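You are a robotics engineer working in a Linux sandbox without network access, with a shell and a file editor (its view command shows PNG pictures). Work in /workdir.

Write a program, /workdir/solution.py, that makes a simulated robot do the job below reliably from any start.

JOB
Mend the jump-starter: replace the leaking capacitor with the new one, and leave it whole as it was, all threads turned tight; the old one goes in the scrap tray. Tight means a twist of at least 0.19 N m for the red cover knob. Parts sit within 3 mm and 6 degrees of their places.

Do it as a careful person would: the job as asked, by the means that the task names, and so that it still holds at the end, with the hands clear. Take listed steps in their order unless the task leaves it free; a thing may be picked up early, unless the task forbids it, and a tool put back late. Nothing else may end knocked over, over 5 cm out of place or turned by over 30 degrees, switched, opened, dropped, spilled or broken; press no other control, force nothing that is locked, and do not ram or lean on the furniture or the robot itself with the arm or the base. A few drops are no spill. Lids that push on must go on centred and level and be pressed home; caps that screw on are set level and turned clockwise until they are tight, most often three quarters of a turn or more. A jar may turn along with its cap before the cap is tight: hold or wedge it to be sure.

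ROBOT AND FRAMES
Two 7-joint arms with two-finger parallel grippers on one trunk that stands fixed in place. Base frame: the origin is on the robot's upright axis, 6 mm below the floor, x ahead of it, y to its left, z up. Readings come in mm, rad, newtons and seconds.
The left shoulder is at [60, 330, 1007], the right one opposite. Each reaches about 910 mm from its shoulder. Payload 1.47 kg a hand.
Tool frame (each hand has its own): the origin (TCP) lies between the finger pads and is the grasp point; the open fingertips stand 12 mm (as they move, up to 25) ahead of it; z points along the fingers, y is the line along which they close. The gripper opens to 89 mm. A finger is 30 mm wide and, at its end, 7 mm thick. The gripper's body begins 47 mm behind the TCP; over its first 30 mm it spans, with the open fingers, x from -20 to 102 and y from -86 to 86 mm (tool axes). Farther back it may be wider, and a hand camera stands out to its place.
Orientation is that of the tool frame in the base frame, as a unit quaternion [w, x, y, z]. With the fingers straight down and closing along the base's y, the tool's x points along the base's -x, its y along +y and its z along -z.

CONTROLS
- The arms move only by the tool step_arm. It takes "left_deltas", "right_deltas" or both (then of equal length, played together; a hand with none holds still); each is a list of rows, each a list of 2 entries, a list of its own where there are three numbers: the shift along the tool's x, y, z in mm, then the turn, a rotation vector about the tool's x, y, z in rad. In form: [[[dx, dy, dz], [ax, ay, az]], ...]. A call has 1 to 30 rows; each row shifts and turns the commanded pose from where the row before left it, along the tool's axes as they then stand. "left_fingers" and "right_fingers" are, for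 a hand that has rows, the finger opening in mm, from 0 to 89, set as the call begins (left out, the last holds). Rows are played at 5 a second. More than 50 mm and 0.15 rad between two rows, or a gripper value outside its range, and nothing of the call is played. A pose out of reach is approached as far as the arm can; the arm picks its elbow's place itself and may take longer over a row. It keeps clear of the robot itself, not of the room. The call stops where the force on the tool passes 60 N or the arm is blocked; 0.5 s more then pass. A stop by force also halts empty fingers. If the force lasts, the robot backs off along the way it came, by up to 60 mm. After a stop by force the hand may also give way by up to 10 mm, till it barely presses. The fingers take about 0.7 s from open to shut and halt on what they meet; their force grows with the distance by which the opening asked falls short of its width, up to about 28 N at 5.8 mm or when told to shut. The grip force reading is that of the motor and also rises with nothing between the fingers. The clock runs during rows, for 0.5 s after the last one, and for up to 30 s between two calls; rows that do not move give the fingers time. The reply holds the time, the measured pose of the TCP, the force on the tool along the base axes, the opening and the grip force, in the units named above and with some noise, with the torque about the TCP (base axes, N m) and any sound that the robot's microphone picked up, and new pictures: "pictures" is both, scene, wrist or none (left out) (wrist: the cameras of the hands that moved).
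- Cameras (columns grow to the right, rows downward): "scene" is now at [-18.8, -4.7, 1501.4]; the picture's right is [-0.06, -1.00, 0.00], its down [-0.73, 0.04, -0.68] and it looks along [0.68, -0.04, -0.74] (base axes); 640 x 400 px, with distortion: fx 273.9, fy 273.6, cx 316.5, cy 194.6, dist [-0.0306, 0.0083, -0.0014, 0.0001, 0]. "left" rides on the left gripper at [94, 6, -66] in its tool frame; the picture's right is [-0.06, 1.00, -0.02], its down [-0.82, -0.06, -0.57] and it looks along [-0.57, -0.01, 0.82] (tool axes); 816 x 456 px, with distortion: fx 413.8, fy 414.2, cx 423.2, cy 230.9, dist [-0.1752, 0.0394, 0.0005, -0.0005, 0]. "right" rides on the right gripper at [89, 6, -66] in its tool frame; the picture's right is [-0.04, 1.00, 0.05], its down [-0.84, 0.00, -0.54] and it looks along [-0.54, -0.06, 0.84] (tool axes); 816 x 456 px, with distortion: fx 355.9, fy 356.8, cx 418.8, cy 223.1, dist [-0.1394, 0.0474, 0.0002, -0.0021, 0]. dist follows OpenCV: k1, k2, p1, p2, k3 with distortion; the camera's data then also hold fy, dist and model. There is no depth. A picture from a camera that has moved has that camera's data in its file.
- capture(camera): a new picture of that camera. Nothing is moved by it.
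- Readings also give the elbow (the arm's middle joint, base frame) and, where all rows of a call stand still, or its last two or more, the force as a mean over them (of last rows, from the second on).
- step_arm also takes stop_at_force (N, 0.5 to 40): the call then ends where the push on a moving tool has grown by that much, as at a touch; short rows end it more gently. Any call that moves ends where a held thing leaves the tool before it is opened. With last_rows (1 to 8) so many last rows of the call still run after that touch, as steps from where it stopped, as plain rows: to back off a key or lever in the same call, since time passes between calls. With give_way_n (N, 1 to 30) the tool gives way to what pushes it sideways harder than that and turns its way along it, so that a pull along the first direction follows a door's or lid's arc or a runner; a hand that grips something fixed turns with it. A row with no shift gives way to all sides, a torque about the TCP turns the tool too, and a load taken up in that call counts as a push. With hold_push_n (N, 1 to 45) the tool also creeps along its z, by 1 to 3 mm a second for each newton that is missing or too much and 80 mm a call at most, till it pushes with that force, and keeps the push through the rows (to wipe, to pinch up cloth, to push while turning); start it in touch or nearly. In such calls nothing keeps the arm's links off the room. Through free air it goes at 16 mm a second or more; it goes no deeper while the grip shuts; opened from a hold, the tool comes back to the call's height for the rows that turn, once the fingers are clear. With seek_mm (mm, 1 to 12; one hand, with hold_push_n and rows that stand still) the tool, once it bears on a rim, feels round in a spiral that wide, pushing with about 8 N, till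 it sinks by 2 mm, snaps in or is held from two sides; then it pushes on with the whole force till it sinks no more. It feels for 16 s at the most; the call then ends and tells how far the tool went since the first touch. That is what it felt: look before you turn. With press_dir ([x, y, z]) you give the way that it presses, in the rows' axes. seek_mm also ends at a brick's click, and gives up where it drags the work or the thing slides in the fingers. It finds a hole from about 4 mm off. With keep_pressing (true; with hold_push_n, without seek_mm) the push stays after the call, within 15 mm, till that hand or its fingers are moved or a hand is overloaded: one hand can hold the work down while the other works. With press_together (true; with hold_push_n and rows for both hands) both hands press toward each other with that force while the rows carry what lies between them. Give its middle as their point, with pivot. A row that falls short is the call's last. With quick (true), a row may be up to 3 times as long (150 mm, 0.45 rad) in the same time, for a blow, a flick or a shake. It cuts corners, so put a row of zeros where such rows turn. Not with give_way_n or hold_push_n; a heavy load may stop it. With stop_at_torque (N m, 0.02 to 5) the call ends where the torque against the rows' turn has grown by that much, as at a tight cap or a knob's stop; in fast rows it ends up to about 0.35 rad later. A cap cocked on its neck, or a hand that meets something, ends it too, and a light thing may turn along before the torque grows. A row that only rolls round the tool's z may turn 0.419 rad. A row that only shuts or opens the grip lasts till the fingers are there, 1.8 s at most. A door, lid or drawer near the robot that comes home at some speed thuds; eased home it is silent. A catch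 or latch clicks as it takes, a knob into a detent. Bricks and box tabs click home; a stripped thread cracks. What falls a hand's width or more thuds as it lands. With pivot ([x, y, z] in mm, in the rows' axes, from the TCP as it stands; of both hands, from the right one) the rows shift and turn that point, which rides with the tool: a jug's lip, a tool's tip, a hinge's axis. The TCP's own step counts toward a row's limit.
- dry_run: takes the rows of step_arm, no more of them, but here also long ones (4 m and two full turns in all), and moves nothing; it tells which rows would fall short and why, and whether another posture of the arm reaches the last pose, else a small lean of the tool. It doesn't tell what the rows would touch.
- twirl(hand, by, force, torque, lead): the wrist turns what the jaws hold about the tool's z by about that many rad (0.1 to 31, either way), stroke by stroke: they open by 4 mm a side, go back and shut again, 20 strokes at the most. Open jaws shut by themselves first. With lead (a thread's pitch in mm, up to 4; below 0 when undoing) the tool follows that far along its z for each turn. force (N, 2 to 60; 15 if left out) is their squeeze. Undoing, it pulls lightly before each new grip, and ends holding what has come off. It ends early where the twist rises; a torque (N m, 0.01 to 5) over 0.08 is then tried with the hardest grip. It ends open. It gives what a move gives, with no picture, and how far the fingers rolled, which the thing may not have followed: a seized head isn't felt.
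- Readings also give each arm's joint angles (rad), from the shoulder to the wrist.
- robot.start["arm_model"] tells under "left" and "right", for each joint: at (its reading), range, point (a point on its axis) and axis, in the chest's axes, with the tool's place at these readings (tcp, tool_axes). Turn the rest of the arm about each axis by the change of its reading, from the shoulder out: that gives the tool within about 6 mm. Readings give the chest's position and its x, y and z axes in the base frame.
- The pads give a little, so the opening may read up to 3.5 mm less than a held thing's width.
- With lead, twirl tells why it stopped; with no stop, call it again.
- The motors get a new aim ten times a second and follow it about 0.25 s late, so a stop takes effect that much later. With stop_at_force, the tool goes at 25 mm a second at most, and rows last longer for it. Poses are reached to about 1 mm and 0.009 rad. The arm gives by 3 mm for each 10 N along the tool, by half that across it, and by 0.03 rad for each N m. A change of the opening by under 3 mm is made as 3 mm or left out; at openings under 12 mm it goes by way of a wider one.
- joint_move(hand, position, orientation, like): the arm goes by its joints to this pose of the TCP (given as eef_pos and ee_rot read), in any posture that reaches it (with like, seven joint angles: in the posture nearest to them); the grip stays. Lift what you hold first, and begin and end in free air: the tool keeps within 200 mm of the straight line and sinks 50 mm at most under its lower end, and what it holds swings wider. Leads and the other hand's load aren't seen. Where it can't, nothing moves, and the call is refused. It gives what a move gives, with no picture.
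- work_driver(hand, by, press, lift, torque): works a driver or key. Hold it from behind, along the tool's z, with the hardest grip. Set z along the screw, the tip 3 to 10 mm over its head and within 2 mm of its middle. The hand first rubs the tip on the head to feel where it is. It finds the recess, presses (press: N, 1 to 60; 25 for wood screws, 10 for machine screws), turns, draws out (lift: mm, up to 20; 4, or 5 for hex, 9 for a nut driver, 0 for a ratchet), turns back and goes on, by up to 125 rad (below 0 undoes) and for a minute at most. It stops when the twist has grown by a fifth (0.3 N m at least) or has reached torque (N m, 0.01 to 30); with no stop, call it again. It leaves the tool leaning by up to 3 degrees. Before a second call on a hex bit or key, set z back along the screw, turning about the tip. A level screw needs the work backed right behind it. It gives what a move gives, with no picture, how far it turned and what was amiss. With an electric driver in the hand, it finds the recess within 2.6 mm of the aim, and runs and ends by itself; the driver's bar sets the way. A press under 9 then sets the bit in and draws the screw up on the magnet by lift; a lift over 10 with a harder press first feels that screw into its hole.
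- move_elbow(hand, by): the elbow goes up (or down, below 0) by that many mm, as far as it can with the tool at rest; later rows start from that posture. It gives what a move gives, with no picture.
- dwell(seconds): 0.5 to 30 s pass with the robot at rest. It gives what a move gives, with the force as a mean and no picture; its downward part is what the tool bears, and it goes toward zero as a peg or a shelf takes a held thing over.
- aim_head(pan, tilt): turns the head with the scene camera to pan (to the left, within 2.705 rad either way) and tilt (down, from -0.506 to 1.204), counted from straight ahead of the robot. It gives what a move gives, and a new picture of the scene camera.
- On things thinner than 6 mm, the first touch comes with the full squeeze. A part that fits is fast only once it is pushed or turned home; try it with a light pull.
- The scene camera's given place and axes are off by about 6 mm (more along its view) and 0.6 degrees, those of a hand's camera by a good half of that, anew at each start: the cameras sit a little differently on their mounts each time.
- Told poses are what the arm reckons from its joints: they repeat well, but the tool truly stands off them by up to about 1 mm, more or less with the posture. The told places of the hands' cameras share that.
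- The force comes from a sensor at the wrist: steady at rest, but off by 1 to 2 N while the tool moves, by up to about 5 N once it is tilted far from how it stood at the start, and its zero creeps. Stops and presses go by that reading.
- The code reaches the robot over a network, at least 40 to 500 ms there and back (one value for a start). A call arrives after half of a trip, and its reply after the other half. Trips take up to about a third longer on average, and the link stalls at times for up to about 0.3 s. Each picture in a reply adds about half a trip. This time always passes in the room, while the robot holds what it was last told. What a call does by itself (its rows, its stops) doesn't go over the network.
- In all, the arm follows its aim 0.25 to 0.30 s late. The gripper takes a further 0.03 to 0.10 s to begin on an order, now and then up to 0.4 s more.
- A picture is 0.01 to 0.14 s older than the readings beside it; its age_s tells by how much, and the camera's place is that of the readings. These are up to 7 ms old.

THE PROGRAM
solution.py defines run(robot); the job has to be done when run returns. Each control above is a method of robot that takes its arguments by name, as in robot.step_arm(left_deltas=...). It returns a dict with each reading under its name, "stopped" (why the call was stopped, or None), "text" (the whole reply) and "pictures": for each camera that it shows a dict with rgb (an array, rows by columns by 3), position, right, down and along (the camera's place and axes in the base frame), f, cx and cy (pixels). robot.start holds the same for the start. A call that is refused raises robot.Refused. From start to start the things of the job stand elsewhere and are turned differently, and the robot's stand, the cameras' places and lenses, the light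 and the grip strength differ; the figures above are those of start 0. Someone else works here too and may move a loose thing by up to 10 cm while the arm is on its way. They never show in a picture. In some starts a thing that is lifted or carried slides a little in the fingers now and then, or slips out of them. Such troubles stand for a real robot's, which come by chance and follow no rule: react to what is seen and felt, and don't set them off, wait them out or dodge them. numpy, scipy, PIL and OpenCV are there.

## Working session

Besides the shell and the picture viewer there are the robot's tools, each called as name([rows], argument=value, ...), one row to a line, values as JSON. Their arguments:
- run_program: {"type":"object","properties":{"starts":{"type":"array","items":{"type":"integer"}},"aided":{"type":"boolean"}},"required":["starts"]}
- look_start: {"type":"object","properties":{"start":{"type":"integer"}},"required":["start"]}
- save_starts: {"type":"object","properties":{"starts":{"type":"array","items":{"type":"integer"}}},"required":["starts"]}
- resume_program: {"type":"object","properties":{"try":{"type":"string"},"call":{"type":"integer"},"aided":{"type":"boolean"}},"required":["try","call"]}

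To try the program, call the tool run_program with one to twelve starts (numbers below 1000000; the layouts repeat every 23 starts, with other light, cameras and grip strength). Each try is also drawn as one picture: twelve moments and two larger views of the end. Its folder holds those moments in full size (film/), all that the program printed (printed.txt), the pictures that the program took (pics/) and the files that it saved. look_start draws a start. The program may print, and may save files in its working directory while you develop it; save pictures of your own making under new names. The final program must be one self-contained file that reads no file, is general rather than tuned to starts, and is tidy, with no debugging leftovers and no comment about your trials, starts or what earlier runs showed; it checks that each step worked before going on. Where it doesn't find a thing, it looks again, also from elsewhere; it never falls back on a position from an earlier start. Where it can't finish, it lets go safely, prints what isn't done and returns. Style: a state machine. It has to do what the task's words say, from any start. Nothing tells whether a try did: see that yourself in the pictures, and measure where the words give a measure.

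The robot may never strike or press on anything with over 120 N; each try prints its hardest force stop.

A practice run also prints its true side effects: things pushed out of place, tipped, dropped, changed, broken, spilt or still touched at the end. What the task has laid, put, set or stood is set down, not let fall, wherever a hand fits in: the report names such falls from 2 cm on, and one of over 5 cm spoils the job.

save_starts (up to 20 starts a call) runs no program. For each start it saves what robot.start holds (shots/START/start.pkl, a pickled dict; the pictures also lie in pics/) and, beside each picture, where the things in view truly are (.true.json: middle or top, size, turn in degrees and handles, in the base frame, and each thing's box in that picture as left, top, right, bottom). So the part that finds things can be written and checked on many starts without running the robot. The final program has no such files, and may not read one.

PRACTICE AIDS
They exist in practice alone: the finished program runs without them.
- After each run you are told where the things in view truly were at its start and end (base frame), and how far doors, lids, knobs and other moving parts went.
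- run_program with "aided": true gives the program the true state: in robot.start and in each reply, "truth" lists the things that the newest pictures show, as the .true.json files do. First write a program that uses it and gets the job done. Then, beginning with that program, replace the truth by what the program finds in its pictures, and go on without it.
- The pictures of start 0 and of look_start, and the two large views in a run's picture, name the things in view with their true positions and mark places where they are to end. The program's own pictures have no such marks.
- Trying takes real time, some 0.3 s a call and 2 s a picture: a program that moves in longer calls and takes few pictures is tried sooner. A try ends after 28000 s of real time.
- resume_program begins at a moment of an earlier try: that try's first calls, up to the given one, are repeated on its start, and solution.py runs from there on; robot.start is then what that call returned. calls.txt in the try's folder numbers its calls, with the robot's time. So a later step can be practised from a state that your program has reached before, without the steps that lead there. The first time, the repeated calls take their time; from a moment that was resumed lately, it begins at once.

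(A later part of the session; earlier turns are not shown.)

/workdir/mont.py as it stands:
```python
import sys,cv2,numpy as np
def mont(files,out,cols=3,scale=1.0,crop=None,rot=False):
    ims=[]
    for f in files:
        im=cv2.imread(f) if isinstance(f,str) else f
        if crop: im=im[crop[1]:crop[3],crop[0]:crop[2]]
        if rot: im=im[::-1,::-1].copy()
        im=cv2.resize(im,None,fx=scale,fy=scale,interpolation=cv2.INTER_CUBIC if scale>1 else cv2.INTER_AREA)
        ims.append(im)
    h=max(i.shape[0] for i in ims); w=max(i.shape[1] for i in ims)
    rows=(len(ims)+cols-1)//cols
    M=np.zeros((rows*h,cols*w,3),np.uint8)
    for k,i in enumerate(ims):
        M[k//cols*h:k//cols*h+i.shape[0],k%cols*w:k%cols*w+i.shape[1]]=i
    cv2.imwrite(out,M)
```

View /tmp/m.png

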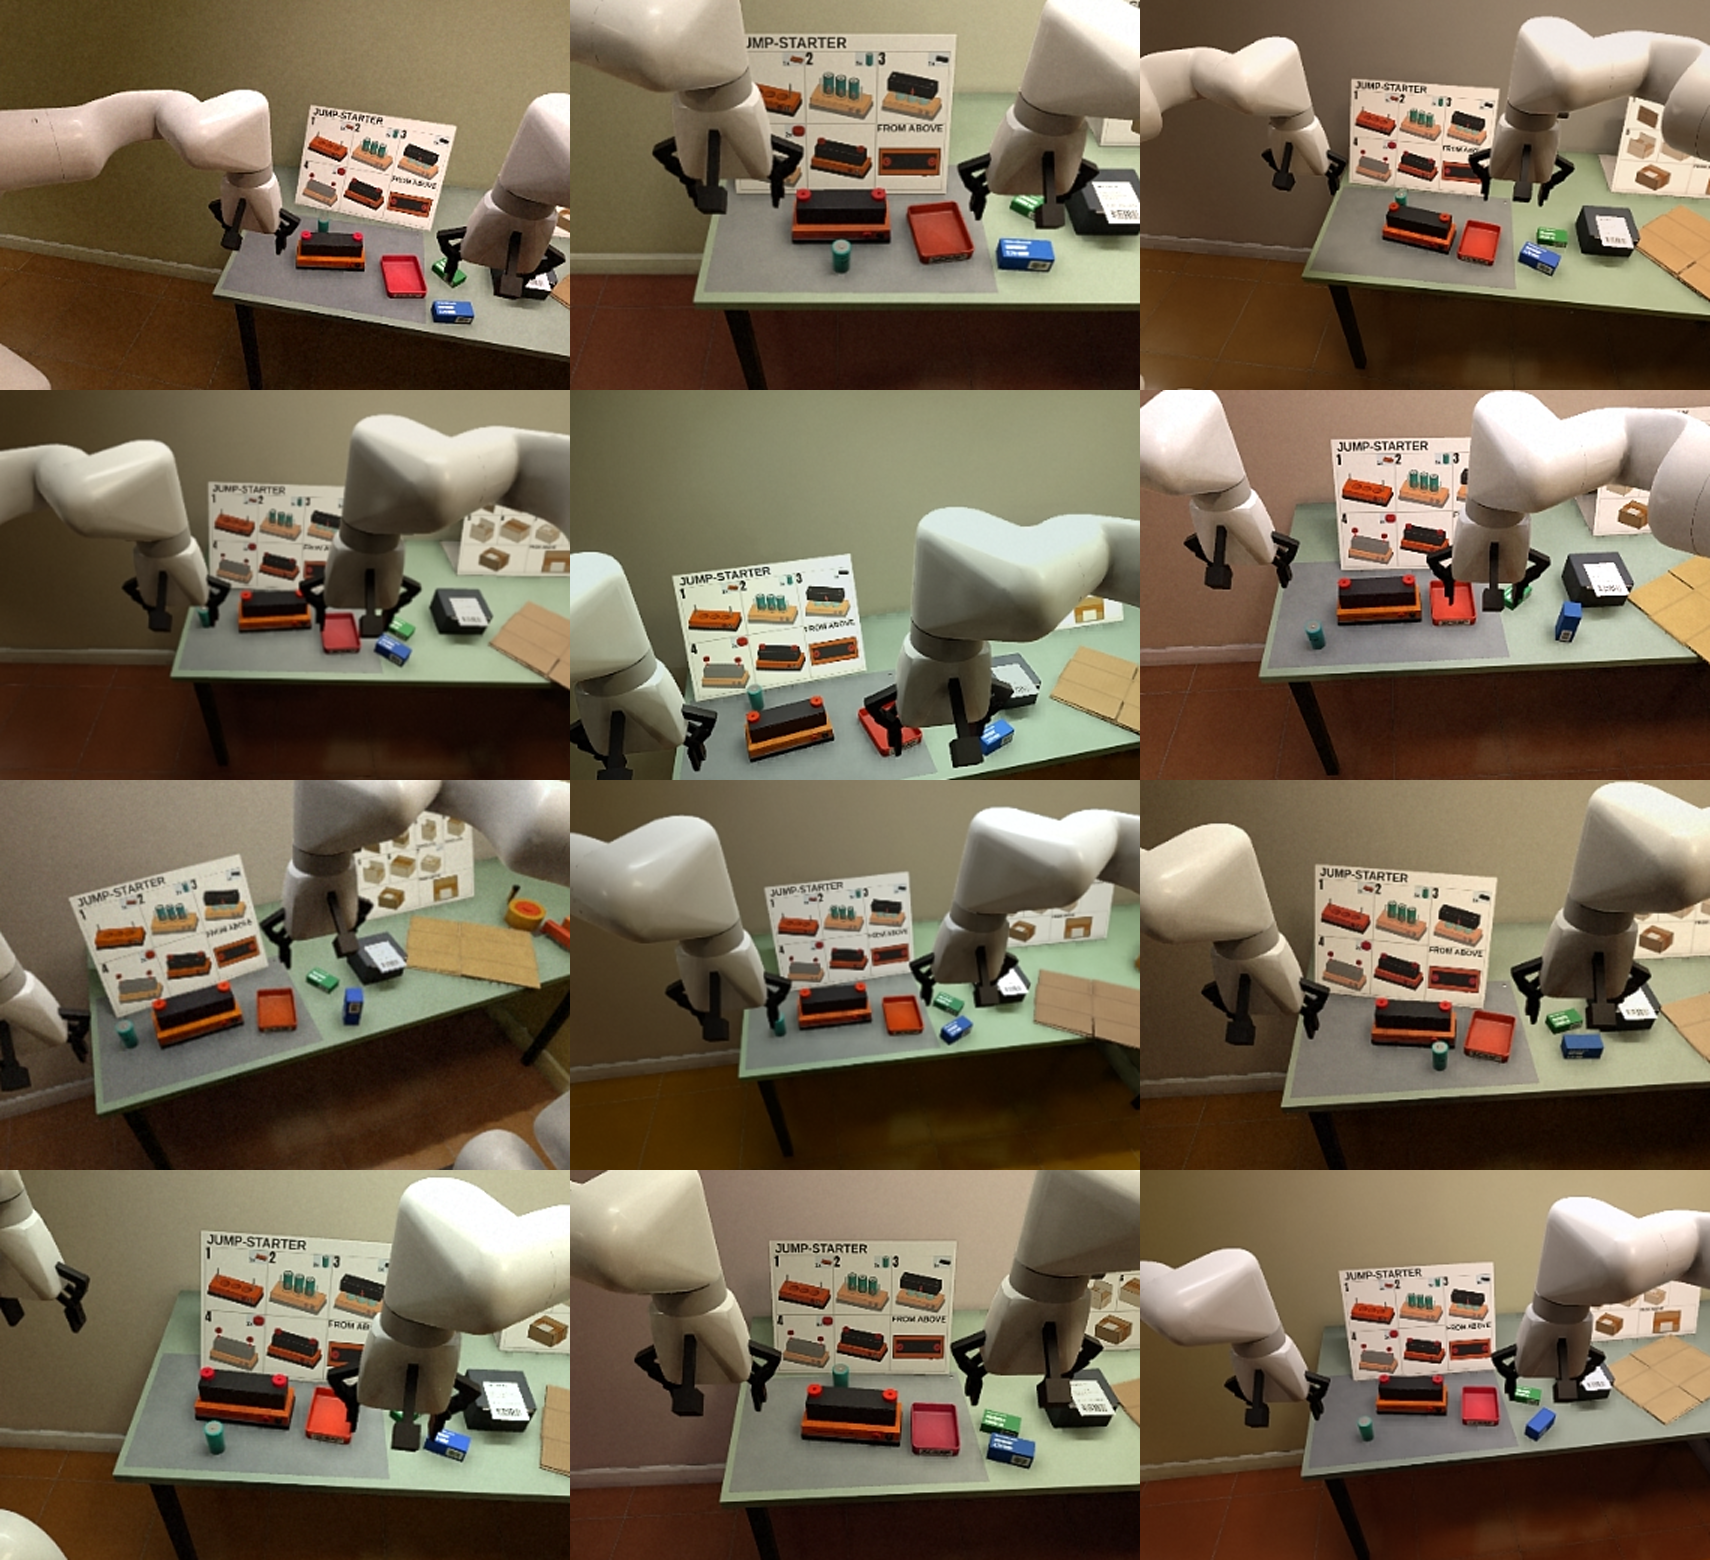

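```bash
cd /workdir; mkdir -p dev; cat > dev/lib0.py <<'E'
import numpy as np, cv2, pickle
from scipy.spatial.transform import Rotation as Rot
np.set_printoptions(precision=2,suppress=True,linewidth=200)
def q2R(q): return Rot.from_quat([q[1],q[2],q[3],q[0]]).as_matrix()
def R2q(R):
    x,y,z,w=Rot.from_matrix(R).as_quat(); return [float(w),float(x),float(y),float(z)]
DOWN=np.diag([-1.,1,-1])
def Rz(a): return Rot.from_rotvec([0,0,a]).as_matrix()
def Ry(a): return Rot.from_rotvec([0,a,0]).as_matrix()
def down(yaw=0,pitch=0):
    return Rz(yaw)@Ry(-pitch)@DOWN
class Bot:
    def __init__(s,robot):
        s.r=robot; s.last=robot.start
    def pos(s,h): return np.array(s.last[h+'_eef_pos'])
    def rot(s,h): return q2R(s.last[h+'_ee_rot'])
    def call(s,name,**k):
        out=getattr(s.r,name)(**k)
        if 'left_eef_pos' in out: s.last=out
        return out
    def show(s,h,tag=''):
        l=s.last
        print(tag,'t',l['clock'],'p',l[h+'_eef_pos'],'q',l[h+'_ee_rot'],'F',l[h+'_wrist_force'],'T',l[h+'_ft_torque'],'gap',l[h+'_finger_gap'],l[h+'_finger_force'],'j7',l[h+'_joint angles'][6],'stop',l['stopped'])
        known=('clock','left_','right_','chest','head')
        for ln in l['text'].split('\n'):
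            if not ln.startswith(known): print('     |',ln)
    def rows(s,h,p,R,step=40,astep=0.14):
        p0,R0=s.pos(h),s.rot(h)
        if R is None: R=R0
        rv=Rot.from_matrix(R0.T@R).as_rotvec()
        d=np.array(p,float)-p0
        n=max(1,int(np.ceil(max(np.linalg.norm(d)/step,np.linalg.norm(rv)/astep))))
        rows=[];Rc=R0
        for i in range(n):
            rows.append([(Rc.T@d/n).tolist(),(rv/n).tolist()])
            Rc=Rc@Rot.from_rotvec(rv/n).as_matrix()
        return rows
    def move(s,h,p,R=None,grip=None,step=40,still=0,**k):
        rows=s.rows(h,p,R,step)+[[[0,0,0],[0,0,0]]]*still
        for i in range(0,len(rows),30):
            a={h+'_deltas':rows[i:i+30]}
            if grip is not None: a[h+'_fingers']=grip
            out=s.call('step_arm',**a,**k)
            if out['stopped']: break
        return out
    def grip(s,h,w,n=1,**k):
        return s.call('step_arm',**{h+'_deltas':[[[0,0,0],[0,0,0]]]*n,h+'_fingers':w},**k)
    def cap(s,c): 
        o=s.r.capture(camera=c); return o
def things(o,name):
    t=o['truth']
    if isinstance(t,dict): t=t['things']
    return [x for x in t if x['name']==name]
E
cat > dev/e1.py <<'E'
def run(robot):
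    b=Bot(robot)
    print(robot.start['truth'])
    print([m for m in dir(robot) if not m.startswith('_')])
    c=np.array(things(robot.start,'black cover')[0]['centre'])
    h='left'
    b.move(h,c+[-60,0,230],down(0,0.5)); b.show(h); o=b.cap(h); print(o.keys(), o['text'], o['truth'])
    b.move(h,c+[40,0,180],down(0,0.5)); b.show(h); b.cap(h)
    b.move(h,c+[-60,0,230],down(0,-0.6)); b.show(h); b.cap(h)
    b.move(h,c+[-60,0,130],down(0,-0.6)); b.show(h); b.cap(h)
    b.move(h,c+[-60,0,130],down(0,0)); b.show(h); b.cap(h)
    b.move(h,c+[0,0,70],down(0,0)); b.show(h); b.cap(h)
    b.move(h,c+[-70,0,70],down(0,0)); b.show(h); b.cap(h)
    b.move(h,c+[-90,0,20],down(0,0)); b.show(h); b.cap(h)
    b.move(h,c+[-90,0,120],down(0,0)); b.show(h)
    b.move(h,c+[10,67,70],down(0,0)); b.show(h); b.cap(h)
    b.grip(h,45); b.show(h); b.cap(h)
    b.grip(h,0); b.show(h); b.cap(h)
    b.move(h,c+[10,67,170],down(0,0)); b.show(h)
E
cat dev/lib0.py dev/e1.py > solution.py
```

```text
(no output)
```

run_program(starts=[0], aided=true)

```text
start 0: the program ran to its end; ended at 28 s after 24 calls; force stops 0; side effects: none; picture: runs/003_start0/film.png
truly, at the start (base frame, mm): capacitor middle [600.0, 201.0, 776.0], turned 130.0 degrees; black cover middle [708.0, 67.0, 807.0], turned -99.0 degrees; red cover knob middle [719.0, 134.0, 836.0], turned -99.0 degrees; red cover knob middle [698.0, -1.0, 836.0], turned -99.0 degrees; jump scrap top [695.0, -126.0, 750.0], turned -77.0 degrees; boxed cell middle [641.0, -345.0, 766.0], turned -117.0 degrees; scrap tray middle [695.0, -126.0, 760.0], turned -77.0 degrees; card pack middle [729.0, -243.0, 757.0], turned -54.0 degrees
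truly, at the end (base frame, mm): capacitor middle [600.0, 201.0, 776.0], turned 130.0 degrees; black cover middle [708.0, 67.0, 807.0], turned -99.0 degrees; red cover knob middle [719.0, 134.0, 836.0], turned -99.0 degrees; red cover knob middle [698.0, -1.0, 836.0], turned -99.0 degrees; jump scrap top [695.0, -126.0, 750.0], turned -77.0 degrees; jump-starter case middle [707.0, 67.0, 792.0], turned -99.0 degrees; leaflet middle [907.0, 39.0, 879.0], turned -84.0 degrees; scrap tray middle [695.0, -126.0, 760.0], turned -77.0 degrees; boxed cell middle [641.0, -345.0, 766.0], turned -117.0 degrees; card pack middle [729.0, -243.0, 757.0], turned -54.0 degrees
283]
 t 7.1 p [710.1, 66.9, 1004.8] q [0.049, 0.001, 0.999, 0.001] F [0.4, 0.0, 0.0] T [0.0, 0.05, -0.01] gap 88.7 0.0 j7 -2.793 stop None
     | left hand out of reach, approached as far as the arm can: row 4 (row 4: the arm is stretched; short by 12.0 mm and 0.122 rad)
     | left joints allow a turn about the tool's z of: [0.349, -5.934]
 t 8.5 p [708.8, 67.4, 1004.1] q [0.045, 0.001, 0.999, 0.001] F [-0.4, 0.0, -0.1] T [0.0, -0.03, 0.0] gap 88.7 0.0 j7 -2.786 stop None
     | left hand out of reach, approached as far as the arm can: row 1 (row 1: the arm is stretched; short by 17.0 mm and 0.14 rad)
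     | left joints allow a turn about the tool's z of: [0.349, -5.934]
 t 11.3 p [648.7, 66.5, 936.0] q [-0.003, 0.0, 1.0, 0.002] F [0.0, -0.1, 0.0] T [0.02, 0.0, 0.0] gap 88.7 0.1 j7 -2.766 stop None
     | left joints allow a turn about the tool's z of: [0.349, -6.109]
 t 14.0 p [707.8, 67.0, 877.8] q [0.001, 0.0, 1.0, -0.002] F [-0.1, -0.1, 0.1] T [0.02, -0.02, 0.0] gap 88.7 0.1 j7 -2.793 stop None
     | left joints allow a turn about the tool's z of: [0.349, -6.109]
 t 16.6 p [637.8, 66.4, 877.3] q [0.0, 0.001, 1.0, 0.001] F [0.1, -0.1, 0.0] T [0.02, 0.02, 0.0] gap 88.7 0.0 j7 -2.773 stop None
     | left joints allow a turn about the tool's z of: [0.349, -6.283]
 t 19.0 p [618.4, 67.8, 826.4] q [0.0, 0.001, 1.0, 0.001] F [0.2, -0.2, 0.1] T [0.04, 0.03, 0.0] gap 88.7 0.1 j7 -2.763 stop None
     | left joints allow a turn about the tool's z of: [0.698, -6.283]
 t 20.9 p [617.5, 67.8, 926.6] q [0.002, -0.004, 1.0, 0.0] F [0.1, -0.1, 0.0] T [0.02, 0.02, 0.0] gap 88.7 0.1 j7 -2.735 stop None
     | left joints allow a turn about the tool's z of: [0.349, -6.283]
 t 22.5 p [717.9, 132.5, 877.4] q [0.0, 0.0, 1.0, -0.004] F [-0.2, -0.4, 0.6] T [0.04, -0.02, -0.02] gap 88.7 0.1 j7 -2.908 stop None
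     | left joints allow a turn about the tool's z of: [0.175, -6.283]
 t 24.4 p [717.7, 133.2, 875.8] q [0.0, 0.0, 1.0, -0.003] F [0.1, -0.2, 0.0] T [0.03, 0.03, -0.01] gap 45.2 0.1 j7 -2.906 stop None
     | left joints allow a turn about the tool's z of: [0.175, -6.283]
 t 26.1 p [717.7, 133.1, 875.8] q [0.0, 0.003, 1.0, -0.003] F [0.2, -0.3, 0.0] T [0.04, 0.03, 0.0] gap 0.0 20.6 j7 -2.915 stop None
     | left joints allow a turn about the tool's z of: [0.175, -6.283]
 t 28.1 p [718.7, 134.0, 977.8] q [0.0, 0.0, 1.0, 0.0] F [0.1, -0.2, -0.1] T [0.04, 0.01, 0.0] gap 0.0 20.2 j7 -2.875 stop None
     | left joints allow a turn about the tool's z of: [0.175, -5.934]
```

```bash
cd /workdir; ls runs/003_start0 runs/003_start0/pics; head -c 6000 runs/003_start0/printed.txt; cat runs/003_start0/calls.txt | head -5; python3 -c "
from mont import *
import glob
f=sorted(glob.glob('runs/003_start0/pics/*left.png'))
print(f)
mont(f[1:7],'/tmp/m.png',2,1,rot=True)
mont(f[7:],'/tmp/m2.png',2,1,rot=True)
"
```

```text
runs/003_start0:
calls.txt
film
film.png
pics
printed.txt
solution.py

runs/003_start0/pics:
000_left.json
000_left.png
000_right.json
000_right.png
000_scene.json
000_scene.png
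002_left.json
002_left.png
005_left.json
005_left.png
007_left.json
007_left.png
009_left.json
009_left.png
012_left.json
012_left.png
014_left.json
014_left.png
017_left.json
017_left.png
019_left.json
019_left.png
023_left.json
023_left.png
025_left.json
025_left.png
027_left.json
027_left.png
[{'name': 'capacitor', 'centre': [600.0, 201.0, 776.0], 'size': [33.0, 33.0, 61.0], 'yaw': 130.0, 'tilt': 0, 'foot_top_z': [746.0, 807.0]}, {'name': 'black cover', 'centre': [708.0, 67.0, 807.0], 'size': [163.0, 49.0, 43.0], 'yaw': -99.0, 'tilt': 0, 'foot_top_z': [786.0, 829.0]}, {'name': 'red cover knob', 'centre': [719.0, 134.0, 836.0], 'size': [27.0, 27.0, 14.0], 'yaw': -99.0, 'tilt': 0, 'foot_top_z': [829.0, 843.0]}, {'name': 'red cover knob', 'centre': [698.0, -1.0, 836.0], 'size': [27.0, 27.0, 14.0], 'yaw': -99.0, 'tilt': 0, 'foot_top_z': [829.0, 843.0]}, {'name': 'jump scrap', 'top': [695.0, -126.0, 750.0], 'size': [91.0, 124.0], 'yaw': -77.0}, {'name': 'boxed cell', 'centre': [641.0, -345.0, 766.0], 'size': [90.0, 43.0, 40.0], 'yaw': -117.0, 'tilt': 0, 'foot_top_z': [746.0, 786.0]}, {'name': 'scrap tray', 'centre': [695.0, -126.0, 760.0], 'size': [97.0, 130.0, 29.0], 'yaw': -77.0, 'tilt': 0, 'foot_top_z': [746.0, 775.0]}, {'name': 'card pack', 'centre': [729.0, -243.0, 757.0], 'size': [80.0, 46.0, 22.0], 'yaw': -54.0, 'tilt': 0, 'foot_top_z': [746.0, 769.0]}]
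['Refused', 'start']
 t 2.5 p [648.1, 67.2, 1037.4] q [0.247, -0.001, 0.969, -0.001] F [-0.2, -0.1, 0.0] T [0.01, -0.04, -0.02] gap 88.7 0.0 j7 -2.566 stop None
     | left joints allow a turn about the tool's z of: [0.524, -6.283]
dict_keys(['stopped', 'text', 'taken', 'truth', 'pictures']) taken [{'name': 'capacitor', 'centre': [600.0, 201.0, 776.0], 'size': [33.0, 33.0, 61.0], 'yaw': 130.0, 'tilt': 0, 'foot_top_z': [746.0, 807.0]}, {'name': 'black cover', 'centre': [708.0, 67.0, 807.0], 'size': [163.0, 49.0, 43.0], 'yaw': -99.0, 'tilt': 0, 'foot_top_z': [786.0, 829.0]}, {'name': 'red cover knob', 'centre': [719.0, 134.0, 836.0], 'size': [27.0, 27.0, 14.0], 'yaw': -99.0, 'tilt': 0, 'foot_top_z': [829.0, 843.0]}, {'name': 'red cover knob', 'centre': [698.0, -1.0, 836.0], 'size': [27.0, 27.0, 14.0], 'yaw': -99.0, 'tilt': 0, 'foot_top_z': [829.0, 843.0]}, {'name': 'jump scrap', 'top': [695.0, -126.0, 750.0], 'size': [91.0, 124.0], 'yaw': -77.0}, {'name': 'jump-starter case', 'centre': [707.0, 67.0, 792.0], 'size': [186.0, 85.0, 93.0], 'yaw': -99.0, 'tilt': 0, 'foot_top_z': [746.0, 839.0]}, {'name': 'leaflet', 'centre': [907.0, 39.0, 879.0], 'size': [420.0, 193.0, 265.0], 'yaw': -84.0, 'tilt': 0, 'foot_top_z': [746.0, 1011.0]}, {'name': 'scrap tray', 'centre': [695.0, -126.0, 760.0], 'size': [97.0, 130.0, 29.0], 'yaw': -77.0, 'tilt': 0, 'foot_top_z': [746.0, 775.0]}, {'name': 'boxed cell', 'centre': [641.0, -345.0, 766.0], 'size': [90.0, 43.0, 40.0], 'yaw': -117.0, 'tilt': 0, 'foot_top_z': [746.0, 786.0]}, {'name': 'card pack', 'centre': [729.0, -243.0, 757.0], 'size': [80.0, 46.0, 22.0], 'yaw': -54.0, 'tilt': 0, 'foot_top_z': [746.0, 769.0]}]
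 t 5.1 p [747.6, 67.4, 987.4] q [0.248, -0.001, 0.969, -0.001] F [0.2, 0.0, -0.3] T [-0.01, -0.01, -0.02] gap 88.7 0.1 j7 -2.728 stop None
     | left joints allow a turn about the tool's z of: [0.524, -6.283]
 t 7.1 p [710.1, 66.9, 1004.8] q [0.049, 0.001, 0.999, 0.001] F [0.4, 0.0, 0.0] T [0.0, 0.05, -0.01] gap 88.7 0.0 j7 -2.793 stop None
     | left hand out of reach, approached as far as the arm can: row 4 (row 4: the arm is stretched; short by 12.0 mm and 0.122 rad)
     | left joints allow a turn about the tool's z of: [0.349, -5.934]
 t 8.5 p [708.8, 67.4, 1004.1] q [0.045, 0.001, 0.999, 0.001] F [-0.4, 0.0, -0.1] T [0.0, -0.03, 0.0] gap 88.7 0.0 j7 -2.786 stop None
     | left hand out of reach, approached as far as the arm can: row 1 (row 1: the arm is stretched; short by 17.0 mm and 0.14 rad)
     | left joints allow a turn about the tool's z of: [0.349, -5.934]
 t 11.3 p [648.7, 66.5, 936.0] q [-0.003, 0.0, 1.0, 0.002] F [0.0, -0.1, 0.0] T [0.02, 0.0, 0.0] gap 88.7 0.1 j7 -2.766 stop None
     | left joints allow a turn about the tool's z of: [0.349, -6.109]
 t 14.0 p [707.8, 67.0, 877.8] q [0.001, 0.0, 1.0, -0.002] F [-0.1, -0.1, 0.1] T [0.02, -0.02, 0.0] gap 88.7 0.1 j7 -2.793 stop None
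     | left joints allow a turn about the tool's z of: [0.349, -6.109]
 t 16.6 p [637.8, 66.4, 877.3] q [0.0, 0.001, 1.0, 0.001] F [0.1, -0.1, 0.0] T [0.02, 0.02, 0.0] gap 88.7 0.0 j7 -2.773 stop None
     | left joints allow a turn about the tool's z of: [0.349, -6.283]
 t 19.0 p [618.4, 67.8, 826.4] q [0.0, 0.001, 1.0, 0.001] F [0.2, -0.2, 0.1] T [0.04, 0.03, 0.0] gap 88.7 0.1 j7 -2.763 stop None
     | left joints allow a turn about the tool's z of: [0.698, -6.283]
 t 20.9 p [617.5, 67.8, 926.6] q [0.002, -0.004, 1.0, 0.0] F [0.1, -0.1, 0.0] T [0.02, 0.02, 0.0] gap 88.7 0.1 j7 -2.735 stop None
     | left joints allow a turn about the tool's z of: [0.349, -6.283]
 t 22.5 p [717.9, 132.5, 877.4] q [0.0, 0.0, 1.0, -0.004] F [-0.2, -0.4, 0.6] T [0.04, -0.02, -0.02] gap 88.7 0.1 j7 -2.908 stop None
     | left joints allow a turn about the tool's z of: [0.175, -6.283]
 t 24.4 p [717.7, 133.2, 875.8] q [0.0, 0.0, 1.0, -0.003] F [0.1, -0.2, 0.0] T [0.03, 0.03, -0.01] gap 45.2 0.1 j7 -2.906 stop None
     | left joints allow a turn about the tool's z of: [0.175, -6.283]
 t 26.1 p [717.7, 133.1, 875.8] q [0.0, 0.003, 1.0, -0.003] F [0.2, -0.3, 0.0] T [0.04, 0.03, 0.0] gap 0.0 20.6 j7 -2.915 stop None
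     | left joints allow a turn about the tool's z of: [0.175, -6.283]
 t 28.1 p [718.7, 134.0, 977.8] q [0.0, 0.0, 1.0, 0.0] F [0.1, -0.2, -0.1] T [0.04, 0.01, 0.0] gap 0.0 20.2 j7 -2.875 stop None
     | left joints allow a turn about the tool's z of: [0.175, -5.934]
1 2.5 s step_arm
2 2.8 s capture
3 5.1 s step_arm
4 5.3 s capture
5 7.1 s step_arm
['runs/003_start0/pics/000_left.png', 'runs/003_start0/pics/002_left.png', 'runs/003_start0/pics/005_left.png', 'runs/003_start0/pics/007_left.png', 'runs/003_start0/pics/009_left.png', 'runs/003_start0/pics/012_left.png', 'runs/003_start0/pics/014_left.png', 'runs/003_start0/pics/017_left.png', 'runs/003_start0/pics/019_left.png', 'runs/003_start0/pics/023_left.png', 'runs/003_start0/pics/025_left.png', 'runs/003_start0/pics/027_left.png']
```

View /tmp/m.png

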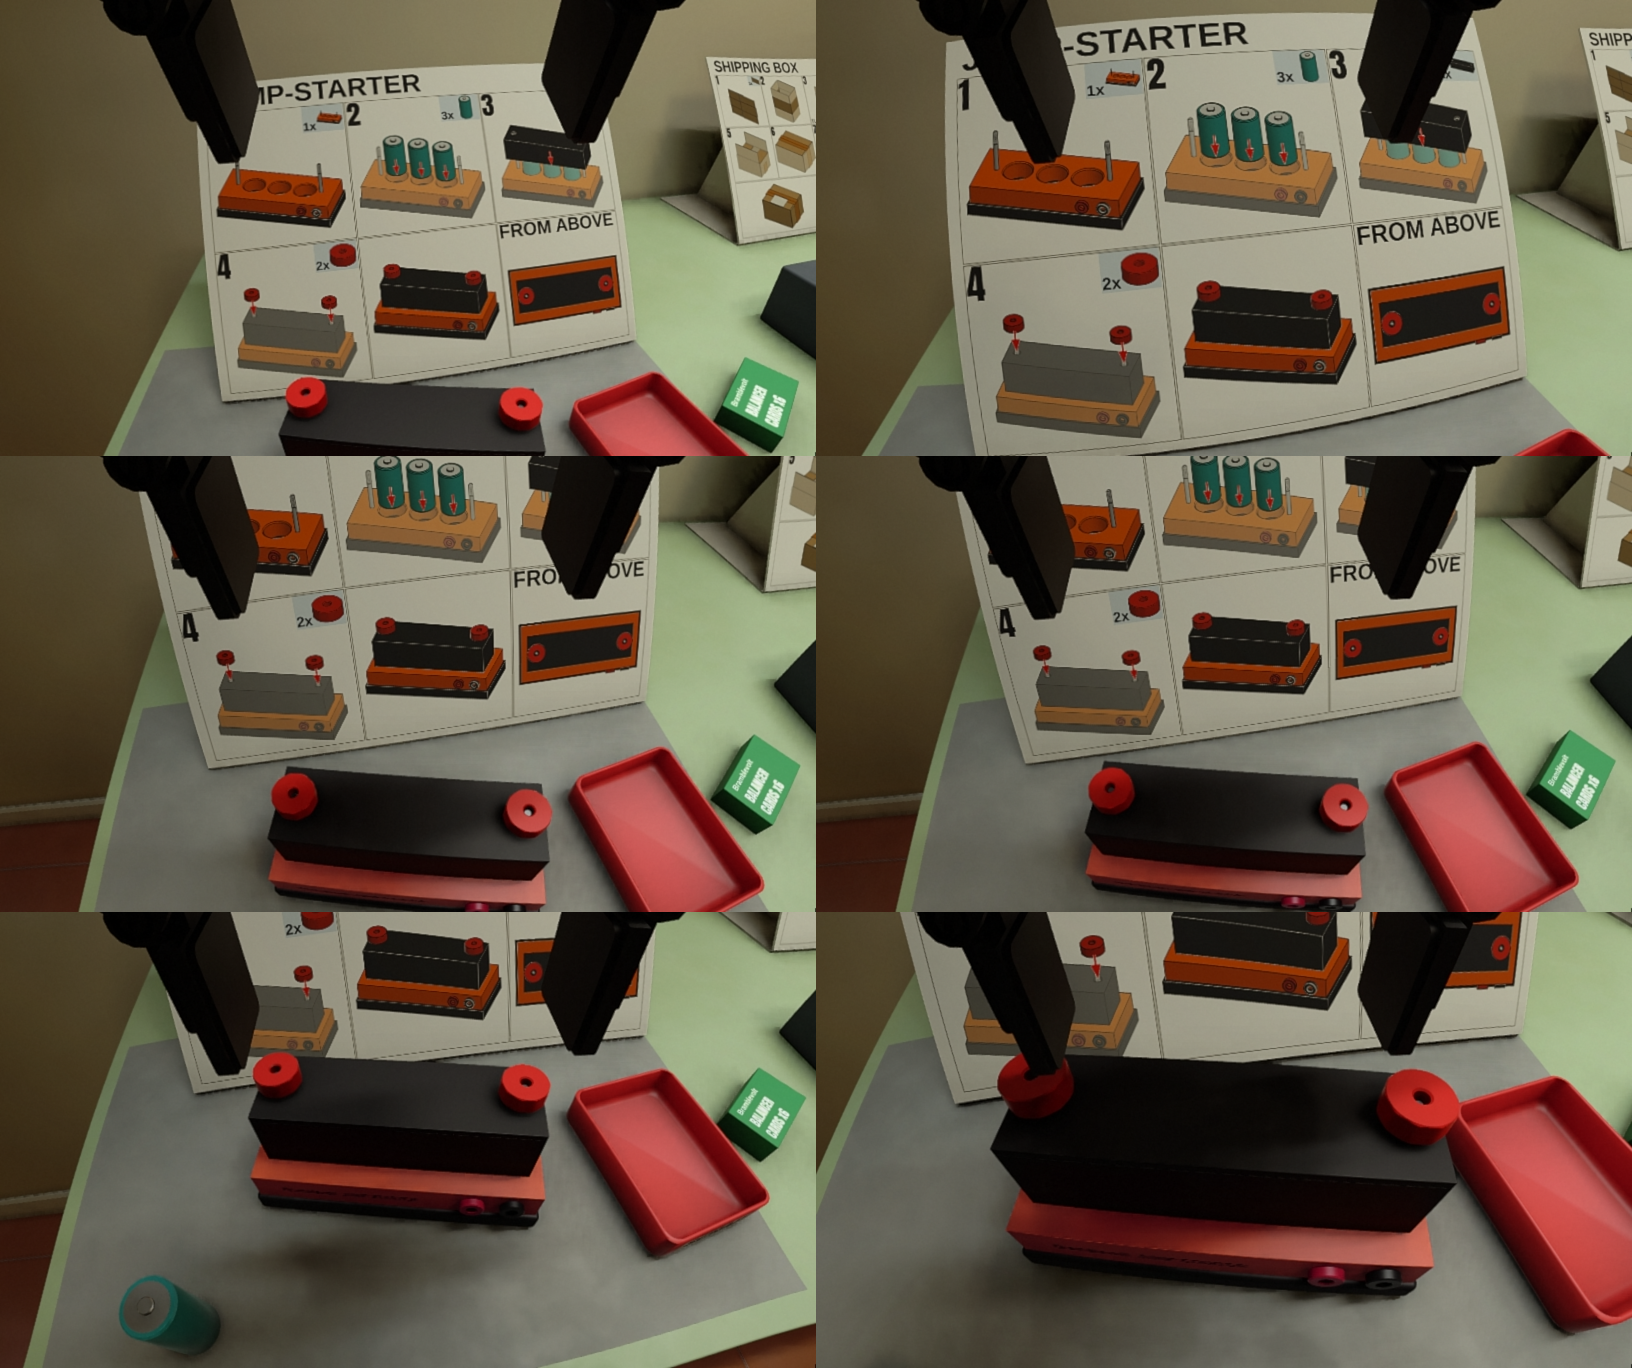

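View /tmp/m2.png

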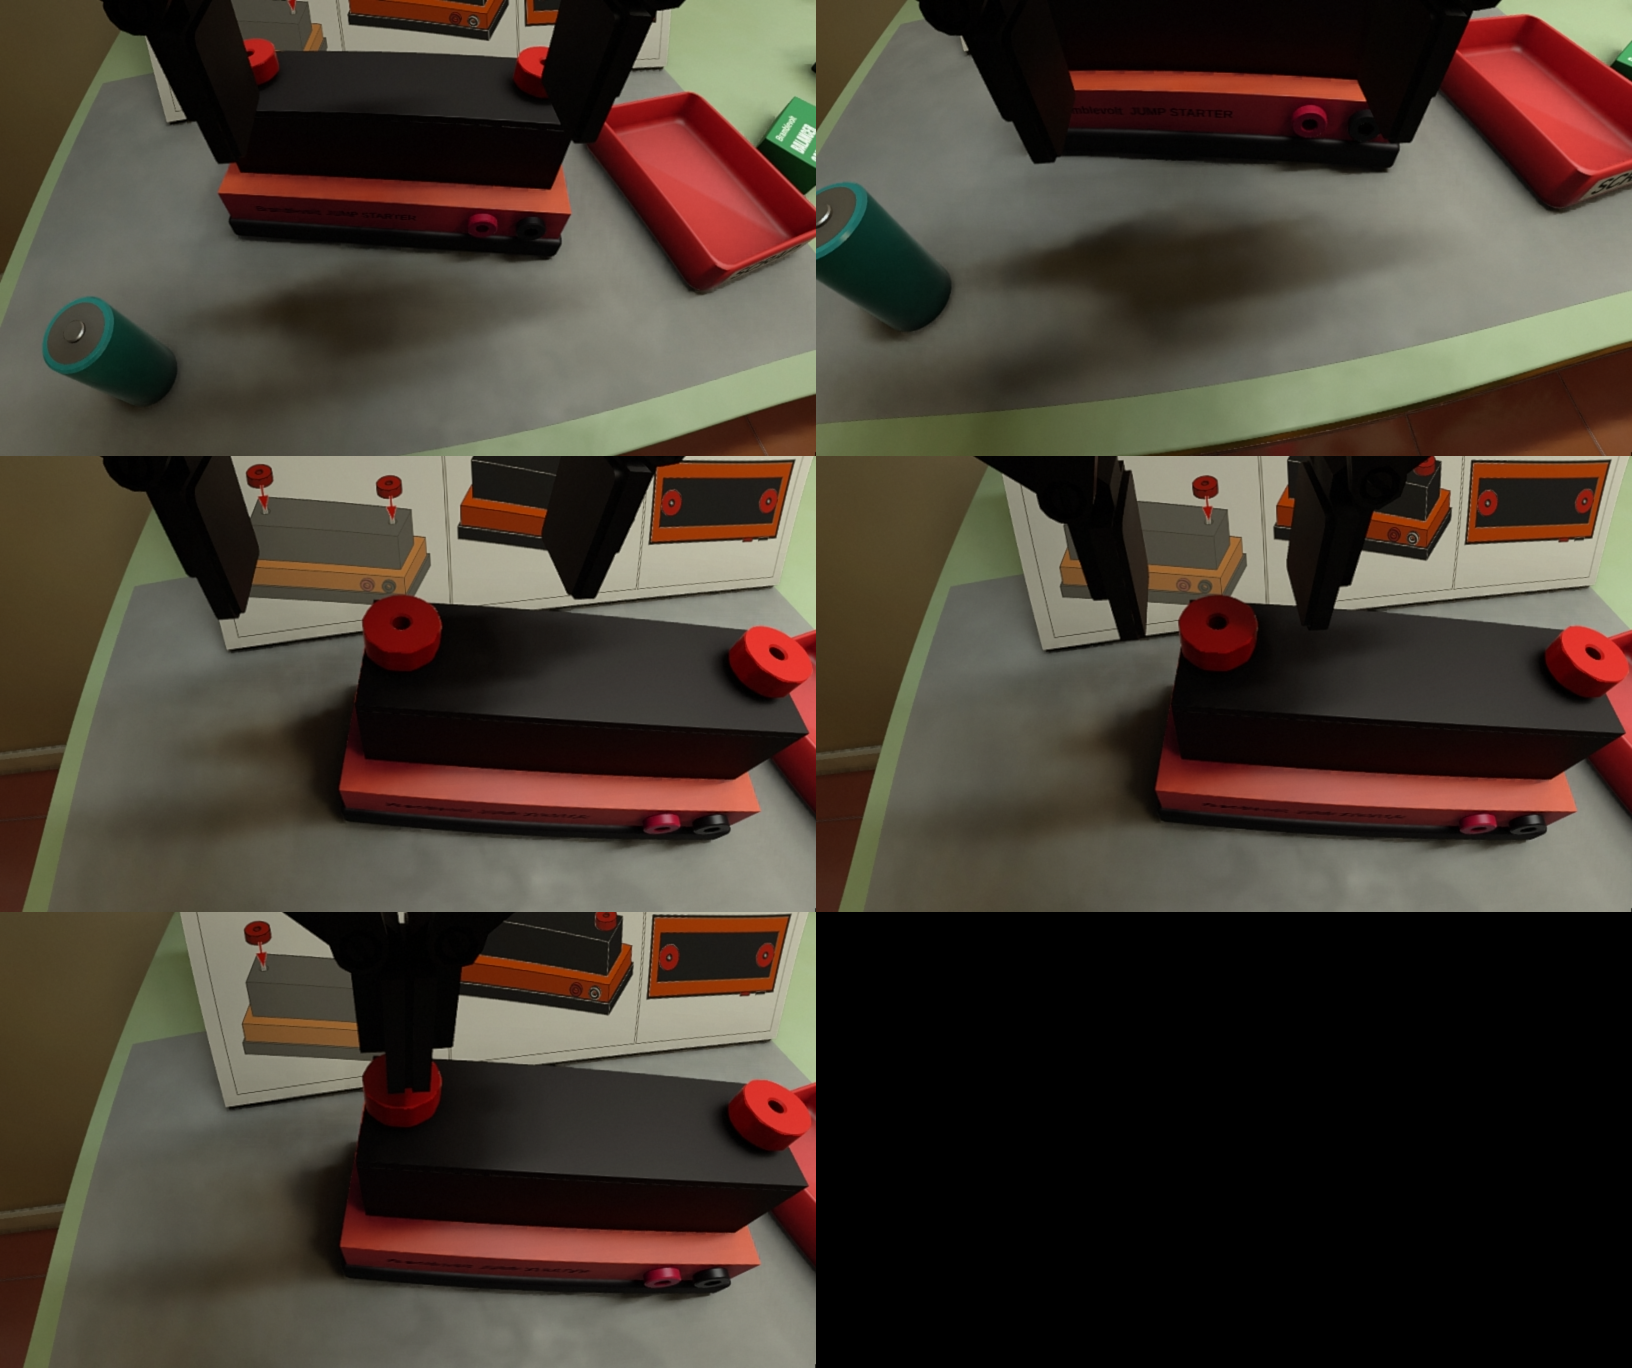

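```bash
cd /workdir; cat > dev/e2.py <<'E'
def tr(b,h='scene'):
    o=b.cap(h)
    for t in o['truth']:
        if any(k in t['name'] for k in('knob','cover','case','capac')): print('       T',t['name'],t['centre'],t['yaw'],t['tilt'],t['foot_top_z'],{k:v for k,v in t.items() if k not in('name','centre','yaw','tilt','foot_top_z','size')} or '')
    return o
def run(robot):
    b=Bot(robot)
    ks=sorted(things(robot.start,'red cover knob'),key=lambda t:-t['centre'][1])
    k=np.array(ks[0]['centre']); z0=ks[0]['foot_top_z'][0]
    h='left'
    b.move(h,[k[0],k[1],z0+70],down(0),grip=42); b.show(h)
    b.move(h,[k[0],k[1],z0+27],down(0),step=15); b.show(h)
    b.move(h,[k[0],k[1],z0+27],down(0),step=15); b.show(h)
    tr(b,h)
    b.grip(h,0); b.show(h); tr(b,h)
    for i in range(6):
        b.call('step_arm',left_deltas=[[[0,0,0],[0,0,-0.04]]]); b.show(h)
    tr(b,h)
    for i in range(6):
        o=b.call('twirl',hand=h,by=-6.28,force=28,lead=-1.0); b.show(h); tr(b,h)
        if o[h+'_finger_force']>5: break
    b.move(h,b.pos(h)+[0,0,25],step=5); b.show(h); tr(b,h)
E
cat dev/lib0.py dev/e2.py > solution.py
```

```text
(no output)
```

run_program(starts=[2], aided=true)

```text
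start 2: the program ran to its end; ended at 195 s after 27 calls; force stops 0; side effects: jump knob0 is still touched; picture: runs/004_start2/film.png
truly, at the start (base frame, mm): capacitor middle [552.0, 8.0, 763.0], turned -42.0 degrees; black cover middle [643.0, 9.0, 794.0], turned -89.0 degrees; red cover knob middle [641.0, 76.0, 822.0], turned -89.0 degrees; red cover knob middle [644.0, -58.0, 822.0], turned -89.0 degrees; jump scrap top [624.0, -173.0, 737.0], turned -81.0 degrees; boxed cell middle [567.0, -319.0, 753.0], turned -93.0 degrees; scrap tray middle [624.0, -173.0, 748.0], turned -81.0 degrees; card pack middle [692.0, -362.0, 746.0], turned -128.0 degrees; jump-starter case middle [642.0, 9.0, 779.0], turned -89.0 degrees; shipping label middle [647.0, -494.0, 809.0], turned -90.0 degrees; label feeder middle [680.0, -493.0, 771.0], turned -90.0 degrees
truly, at the end (base frame, mm): capacitor middle [552.0, 8.0, 763.0], turned -42.0 degrees; black cover middle [643.0, 9.0, 794.0], turned -89.0 degrees; red cover knob middle [641.0, 77.0, 857.0], turned 66.0 degrees; red cover knob middle [644.0, -58.0, 822.0], turned -89.0 degrees; jump scrap top [624.0, -173.0, 737.0], turned -81.0 degrees; jump-starter case middle [642.0, 9.0, 779.0], turned -89.0 degrees; leaflet middle [830.0, 11.0, 866.0], turned -90.0 degrees; boxed cell middle [567.0, -319.0, 753.0], turned -93.0 degrees; scrap tray middle [624.0, -173.0, 748.0], turned -81.0 degrees; card pack middle [692.0, -362.0, 746.0], turned -128.0 degrees; shipping label middle [647.0, -494.0, 809.0], turned -90.0 degrees; label feeder middle [680.0, -493.0, 771.0], turned -90.0 degrees
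 [734.0, 793.0] 
       T black cover [643.0, 9.0, 794.0] -89.0 0 [773.0, 815.0] 
       T red cover knob [641.0, 76.0, 825.0] -76.0 0 [818.0, 832.0] 
       T red cover knob [644.0, -58.0, 822.0] -89.0 0 [815.0, 829.0] 
       T jump-starter case [642.0, 9.0, 779.0] -89.0 0 [734.0, 825.0] 
 t 147.5 p [641.4, 77.7, 848.1] q [0.014, 0.993, 0.116, 0.0] F [0.1, -0.1, -0.1] T [0.01, 0.02, 0.0] gap 39.1 0.0 j7 0.592 stop None
     | fingers rolled: -6.283
     | strokes: 4
       T capacitor [552.0, 8.0, 763.0] -42.0 0 [734.0, 793.0] 
       T black cover [643.0, 9.0, 794.0] -89.0 0 [773.0, 815.0] 
       T red cover knob [641.0, 76.0, 826.0] -75.0 0 [819.0, 833.0] 
       T red cover knob [644.0, -58.0, 822.0] -89.0 0 [815.0, 829.0] 
       T jump-starter case [642.0, 9.0, 779.0] -89.0 0 [734.0, 825.0] 
 t 184.0 p [641.4, 77.6, 848.7] q [0.019, 0.993, 0.12, -0.001] F [-0.1, -0.2, -0.3] T [0.02, 0.0, 0.0] gap 39.1 0.0 j7 0.613 stop None
     | fingers rolled: -6.283
     | strokes: 4
       T capacitor [552.0, 8.0, 763.0] -42.0 0 [734.0, 793.0] 
       T black cover [643.0, 9.0, 794.0] -89.0 0 [773.0, 815.0] 
       T red cover knob [641.0, 76.0, 827.0] -74.0 0 [820.0, 834.0] 
       T red cover knob [644.0, -58.0, 822.0] -89.0 0 [815.0, 829.0] 
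       T jump-starter case [642.0, 9.0, 779.0] -89.0 0 [734.0, 825.0] 
 t 192.8 p [640.9, 78.2, 855.0] q [0.007, 0.227, 0.974, -0.02] F [0.1, -0.1, -0.2] T [0.02, 0.01, -0.01] gap 25.8 27.8 j7 2.873 stop it has come off its thread and is still held
     | fingers rolled: -2.443
     | strokes: 2
     | stopped: it has come off its thread and is still held
       T capacitor [552.0, 8.0, 763.0] -42.0 0 [734.0, 793.0] 
       T black cover [643.0, 9.0, 794.0] -89.0 0 [773.0, 815.0] 
       T red cover knob [641.0, 77.0, 833.0] 66.0 4 [825.0, 841.0] 
       T red cover knob [644.0, -58.0, 822.0] -89.0 0 [815.0, 829.0] 
       T jump-starter case [642.0, 9.0, 779.0] -89.0 0 [734.0, 825.0] 
 t 194.7 p [641.2, 78.7, 880.1] q [0.007, 0.227, 0.974, -0.02] F [0.0, -0.2, -0.3] T [0.02, 0.01, 0.0] gap 25.8 27.8 j7 2.883 stop None
     | left joints allow a turn about the tool's z of: [6.283, -0.175]
       T capacitor [552.0, 8.0, 763.0] -42.0 0 [734.0, 793.0] 
       T black cover [643.0, 9.0, 794.0] -89.0 0 [773.0, 815.0] 
       T red cover knob [641.0, 77.0, 858.0] 66.0 4 [850.0, 865.0] 
       T red cover knob [644.0, -58.0, 822.0] -89.0 0 [815.0, 829.0] 
       T jump-starter case [642.0, 9.0, 779.0] -89.0 0 [734.0, 825.0]
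```

```bash
cd /workdir; grep -v -e "T capac" -e "T black" -e "-58.0" -e "joints allow" runs/004_start2/printed.txt | head -40; python3 -c "
from mont import *
import glob
f=sorted(glob.glob('runs/004_start2/pics/*left.png'))
mont([f[2],f[4],f[-2],f[-1]],'/tmp/m.png',2,1,rot=True)
"
```

```text
 t 2.8 p [640.9, 76.0, 886.4] q [0.003, 0.0, 1.0, 0.0] F [0.0, -0.1, 0.1] T [0.02, 0.0, 0.0] gap 41.5 0.0 j7 -2.852 stop None
 t 4.9 p [640.9, 76.3, 841.0] q [-0.002, 0.0, 1.0, 0.0] F [0.0, -0.2, 0.2] T [0.03, 0.0, 0.0] gap 41.5 0.0 j7 -2.861 stop None
 t 5.8 p [641.0, 75.1, 842.5] q [-0.002, 0.0, 1.0, 0.0] F [0.0, -0.1, 0.0] T [0.0, -0.01, 0.01] gap 41.5 0.1 j7 -2.857 stop None
       T red cover knob [641.0, 76.0, 822.0] -89.0 0 [815.0, 829.0] 
       T jump-starter case [642.0, 9.0, 779.0] -89.0 0 [734.0, 825.0] 
 t 7.1 p [641.0, 77.1, 842.4] q [-0.002, -0.001, 1.0, 0.001] F [-0.6, 2.4, 0.3] T [-0.04, 0.05, -0.09] gap 25.8 28.6 j7 -2.857 stop None
       T red cover knob [641.0, 76.0, 822.0] -89.0 0 [815.0, 829.0] 
       T jump-starter case [642.0, 9.0, 779.0] -89.0 0 [734.0, 825.0] 
 t 8.2 p [641.0, 77.1, 842.3] q [-0.002, -0.019, 1.0, 0.002] F [-0.2, 2.4, 0.0] T [0.07, -0.03, -0.08] gap 25.8 28.1 j7 -2.82 stop None
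 t 9.1 p [641.1, 77.0, 842.3] q [-0.003, -0.039, 0.999, 0.002] F [-0.7, 2.8, 0.4] T [-0.03, 0.0, -0.08] gap 25.8 27.8 j7 -2.784 stop None
 t 10.0 p [641.1, 77.0, 842.3] q [-0.003, -0.059, 0.998, 0.002] F [-0.2, 2.1, 0.4] T [0.35, 0.03, -0.06] gap 25.8 27.7 j7 -2.745 stop None
 t 10.9 p [640.9, 77.0, 842.3] q [0.001, -0.079, 0.997, 0.003] F [-0.8, 2.9, 0.7] T [0.21, -0.02, -0.03] gap 25.8 28.2 j7 -2.705 stop None
 t 11.8 p [641.0, 76.9, 842.3] q [0.0, -0.099, 0.995, 0.003] F [-0.3, 2.6, -0.2] T [0.28, 0.03, -0.03] gap 25.8 28.0 j7 -2.669 stop None
 t 12.7 p [641.0, 76.9, 842.3] q [0.0, -0.118, 0.993, 0.003] F [0.0, 2.7, 0.2] T [0.28, 0.04, -0.03] gap 25.8 28.1 j7 -2.632 stop None
       T red cover knob [641.0, 76.0, 822.0] -75.0 0 [815.0, 829.0] 
       T jump-starter case [642.0, 9.0, 779.0] -89.0 0 [734.0, 825.0] 
 t 36.9 p [641.7, 77.1, 843.5] q [0.004, 0.993, 0.117, 0.0] F [0.0, -0.2, 0.2] T [0.03, -0.01, 0.0] gap 38.8 0.0 j7 0.398 stop None
     | fingers rolled: -6.283
     | strokes: 3
       T red cover knob [641.0, 76.0, 823.0] -76.0 0 [816.0, 830.0] 
       T jump-starter case [642.0, 9.0, 779.0] -89.0 0 [734.0, 825.0] 
 t 73.6 p [641.3, 76.9, 844.8] q [0.004, 0.993, 0.116, 0.0] F [0.2, -0.2, 0.1] T [0.02, 0.03, 0.0] gap 38.8 0.1 j7 0.511 stop None
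     | fingers rolled: -6.283
     | strokes: 4
       T red cover knob [641.0, 76.0, 824.0] -76.0 0 [817.0, 831.0] 
       T jump-starter case [642.0, 9.0, 779.0] -89.0 0 [734.0, 825.0] 
 t 110.7 p [641.6, 77.3, 846.2] q [0.007, 0.993, 0.118, 0.001] F [0.2, 0.0, 0.1] T [0.0, 0.03, 0.0] gap 38.8 0.0 j7 0.572 stop None
     | fingers rolled: -6.283
     | strokes: 4
       T red cover knob [641.0, 76.0, 825.0] -76.0 0 [818.0, 832.0] 
       T jump-starter case [642.0, 9.0, 779.0] -89.0 0 [734.0, 825.0] 
 t 147.5 p [641.4, 77.7, 848.1] q [0.014, 0.993, 0.116, 0.0] F [0.1, -0.1, -0.1] T [0.01, 0.02, 0.0] gap 39.1 0.0 j7 0.592 stop None
     | fingers rolled: -6.283
     | strokes: 4
       T red cover knob [641.0, 76.0, 826.0] -75.0 0 [819.0, 833.0] 
       T jump-starter case [642.0, 9.0, 779.0] -89.0 0 [734.0, 825.0] 
 t 184.0 p [641.4, 77.6, 848.7] q [0.019, 0.993, 0.12, -0.001] F [-0.1, -0.2, -0.3] T [0.02, 0.0, 0.0] gap 39.1 0.0 j7 0.613 stop None
     | fingers rolled: -6.283
     | strokes: 4
       T red cover knob [641.0, 76.0, 827.0] -74.0 0 [820.0, 834.0] 
```

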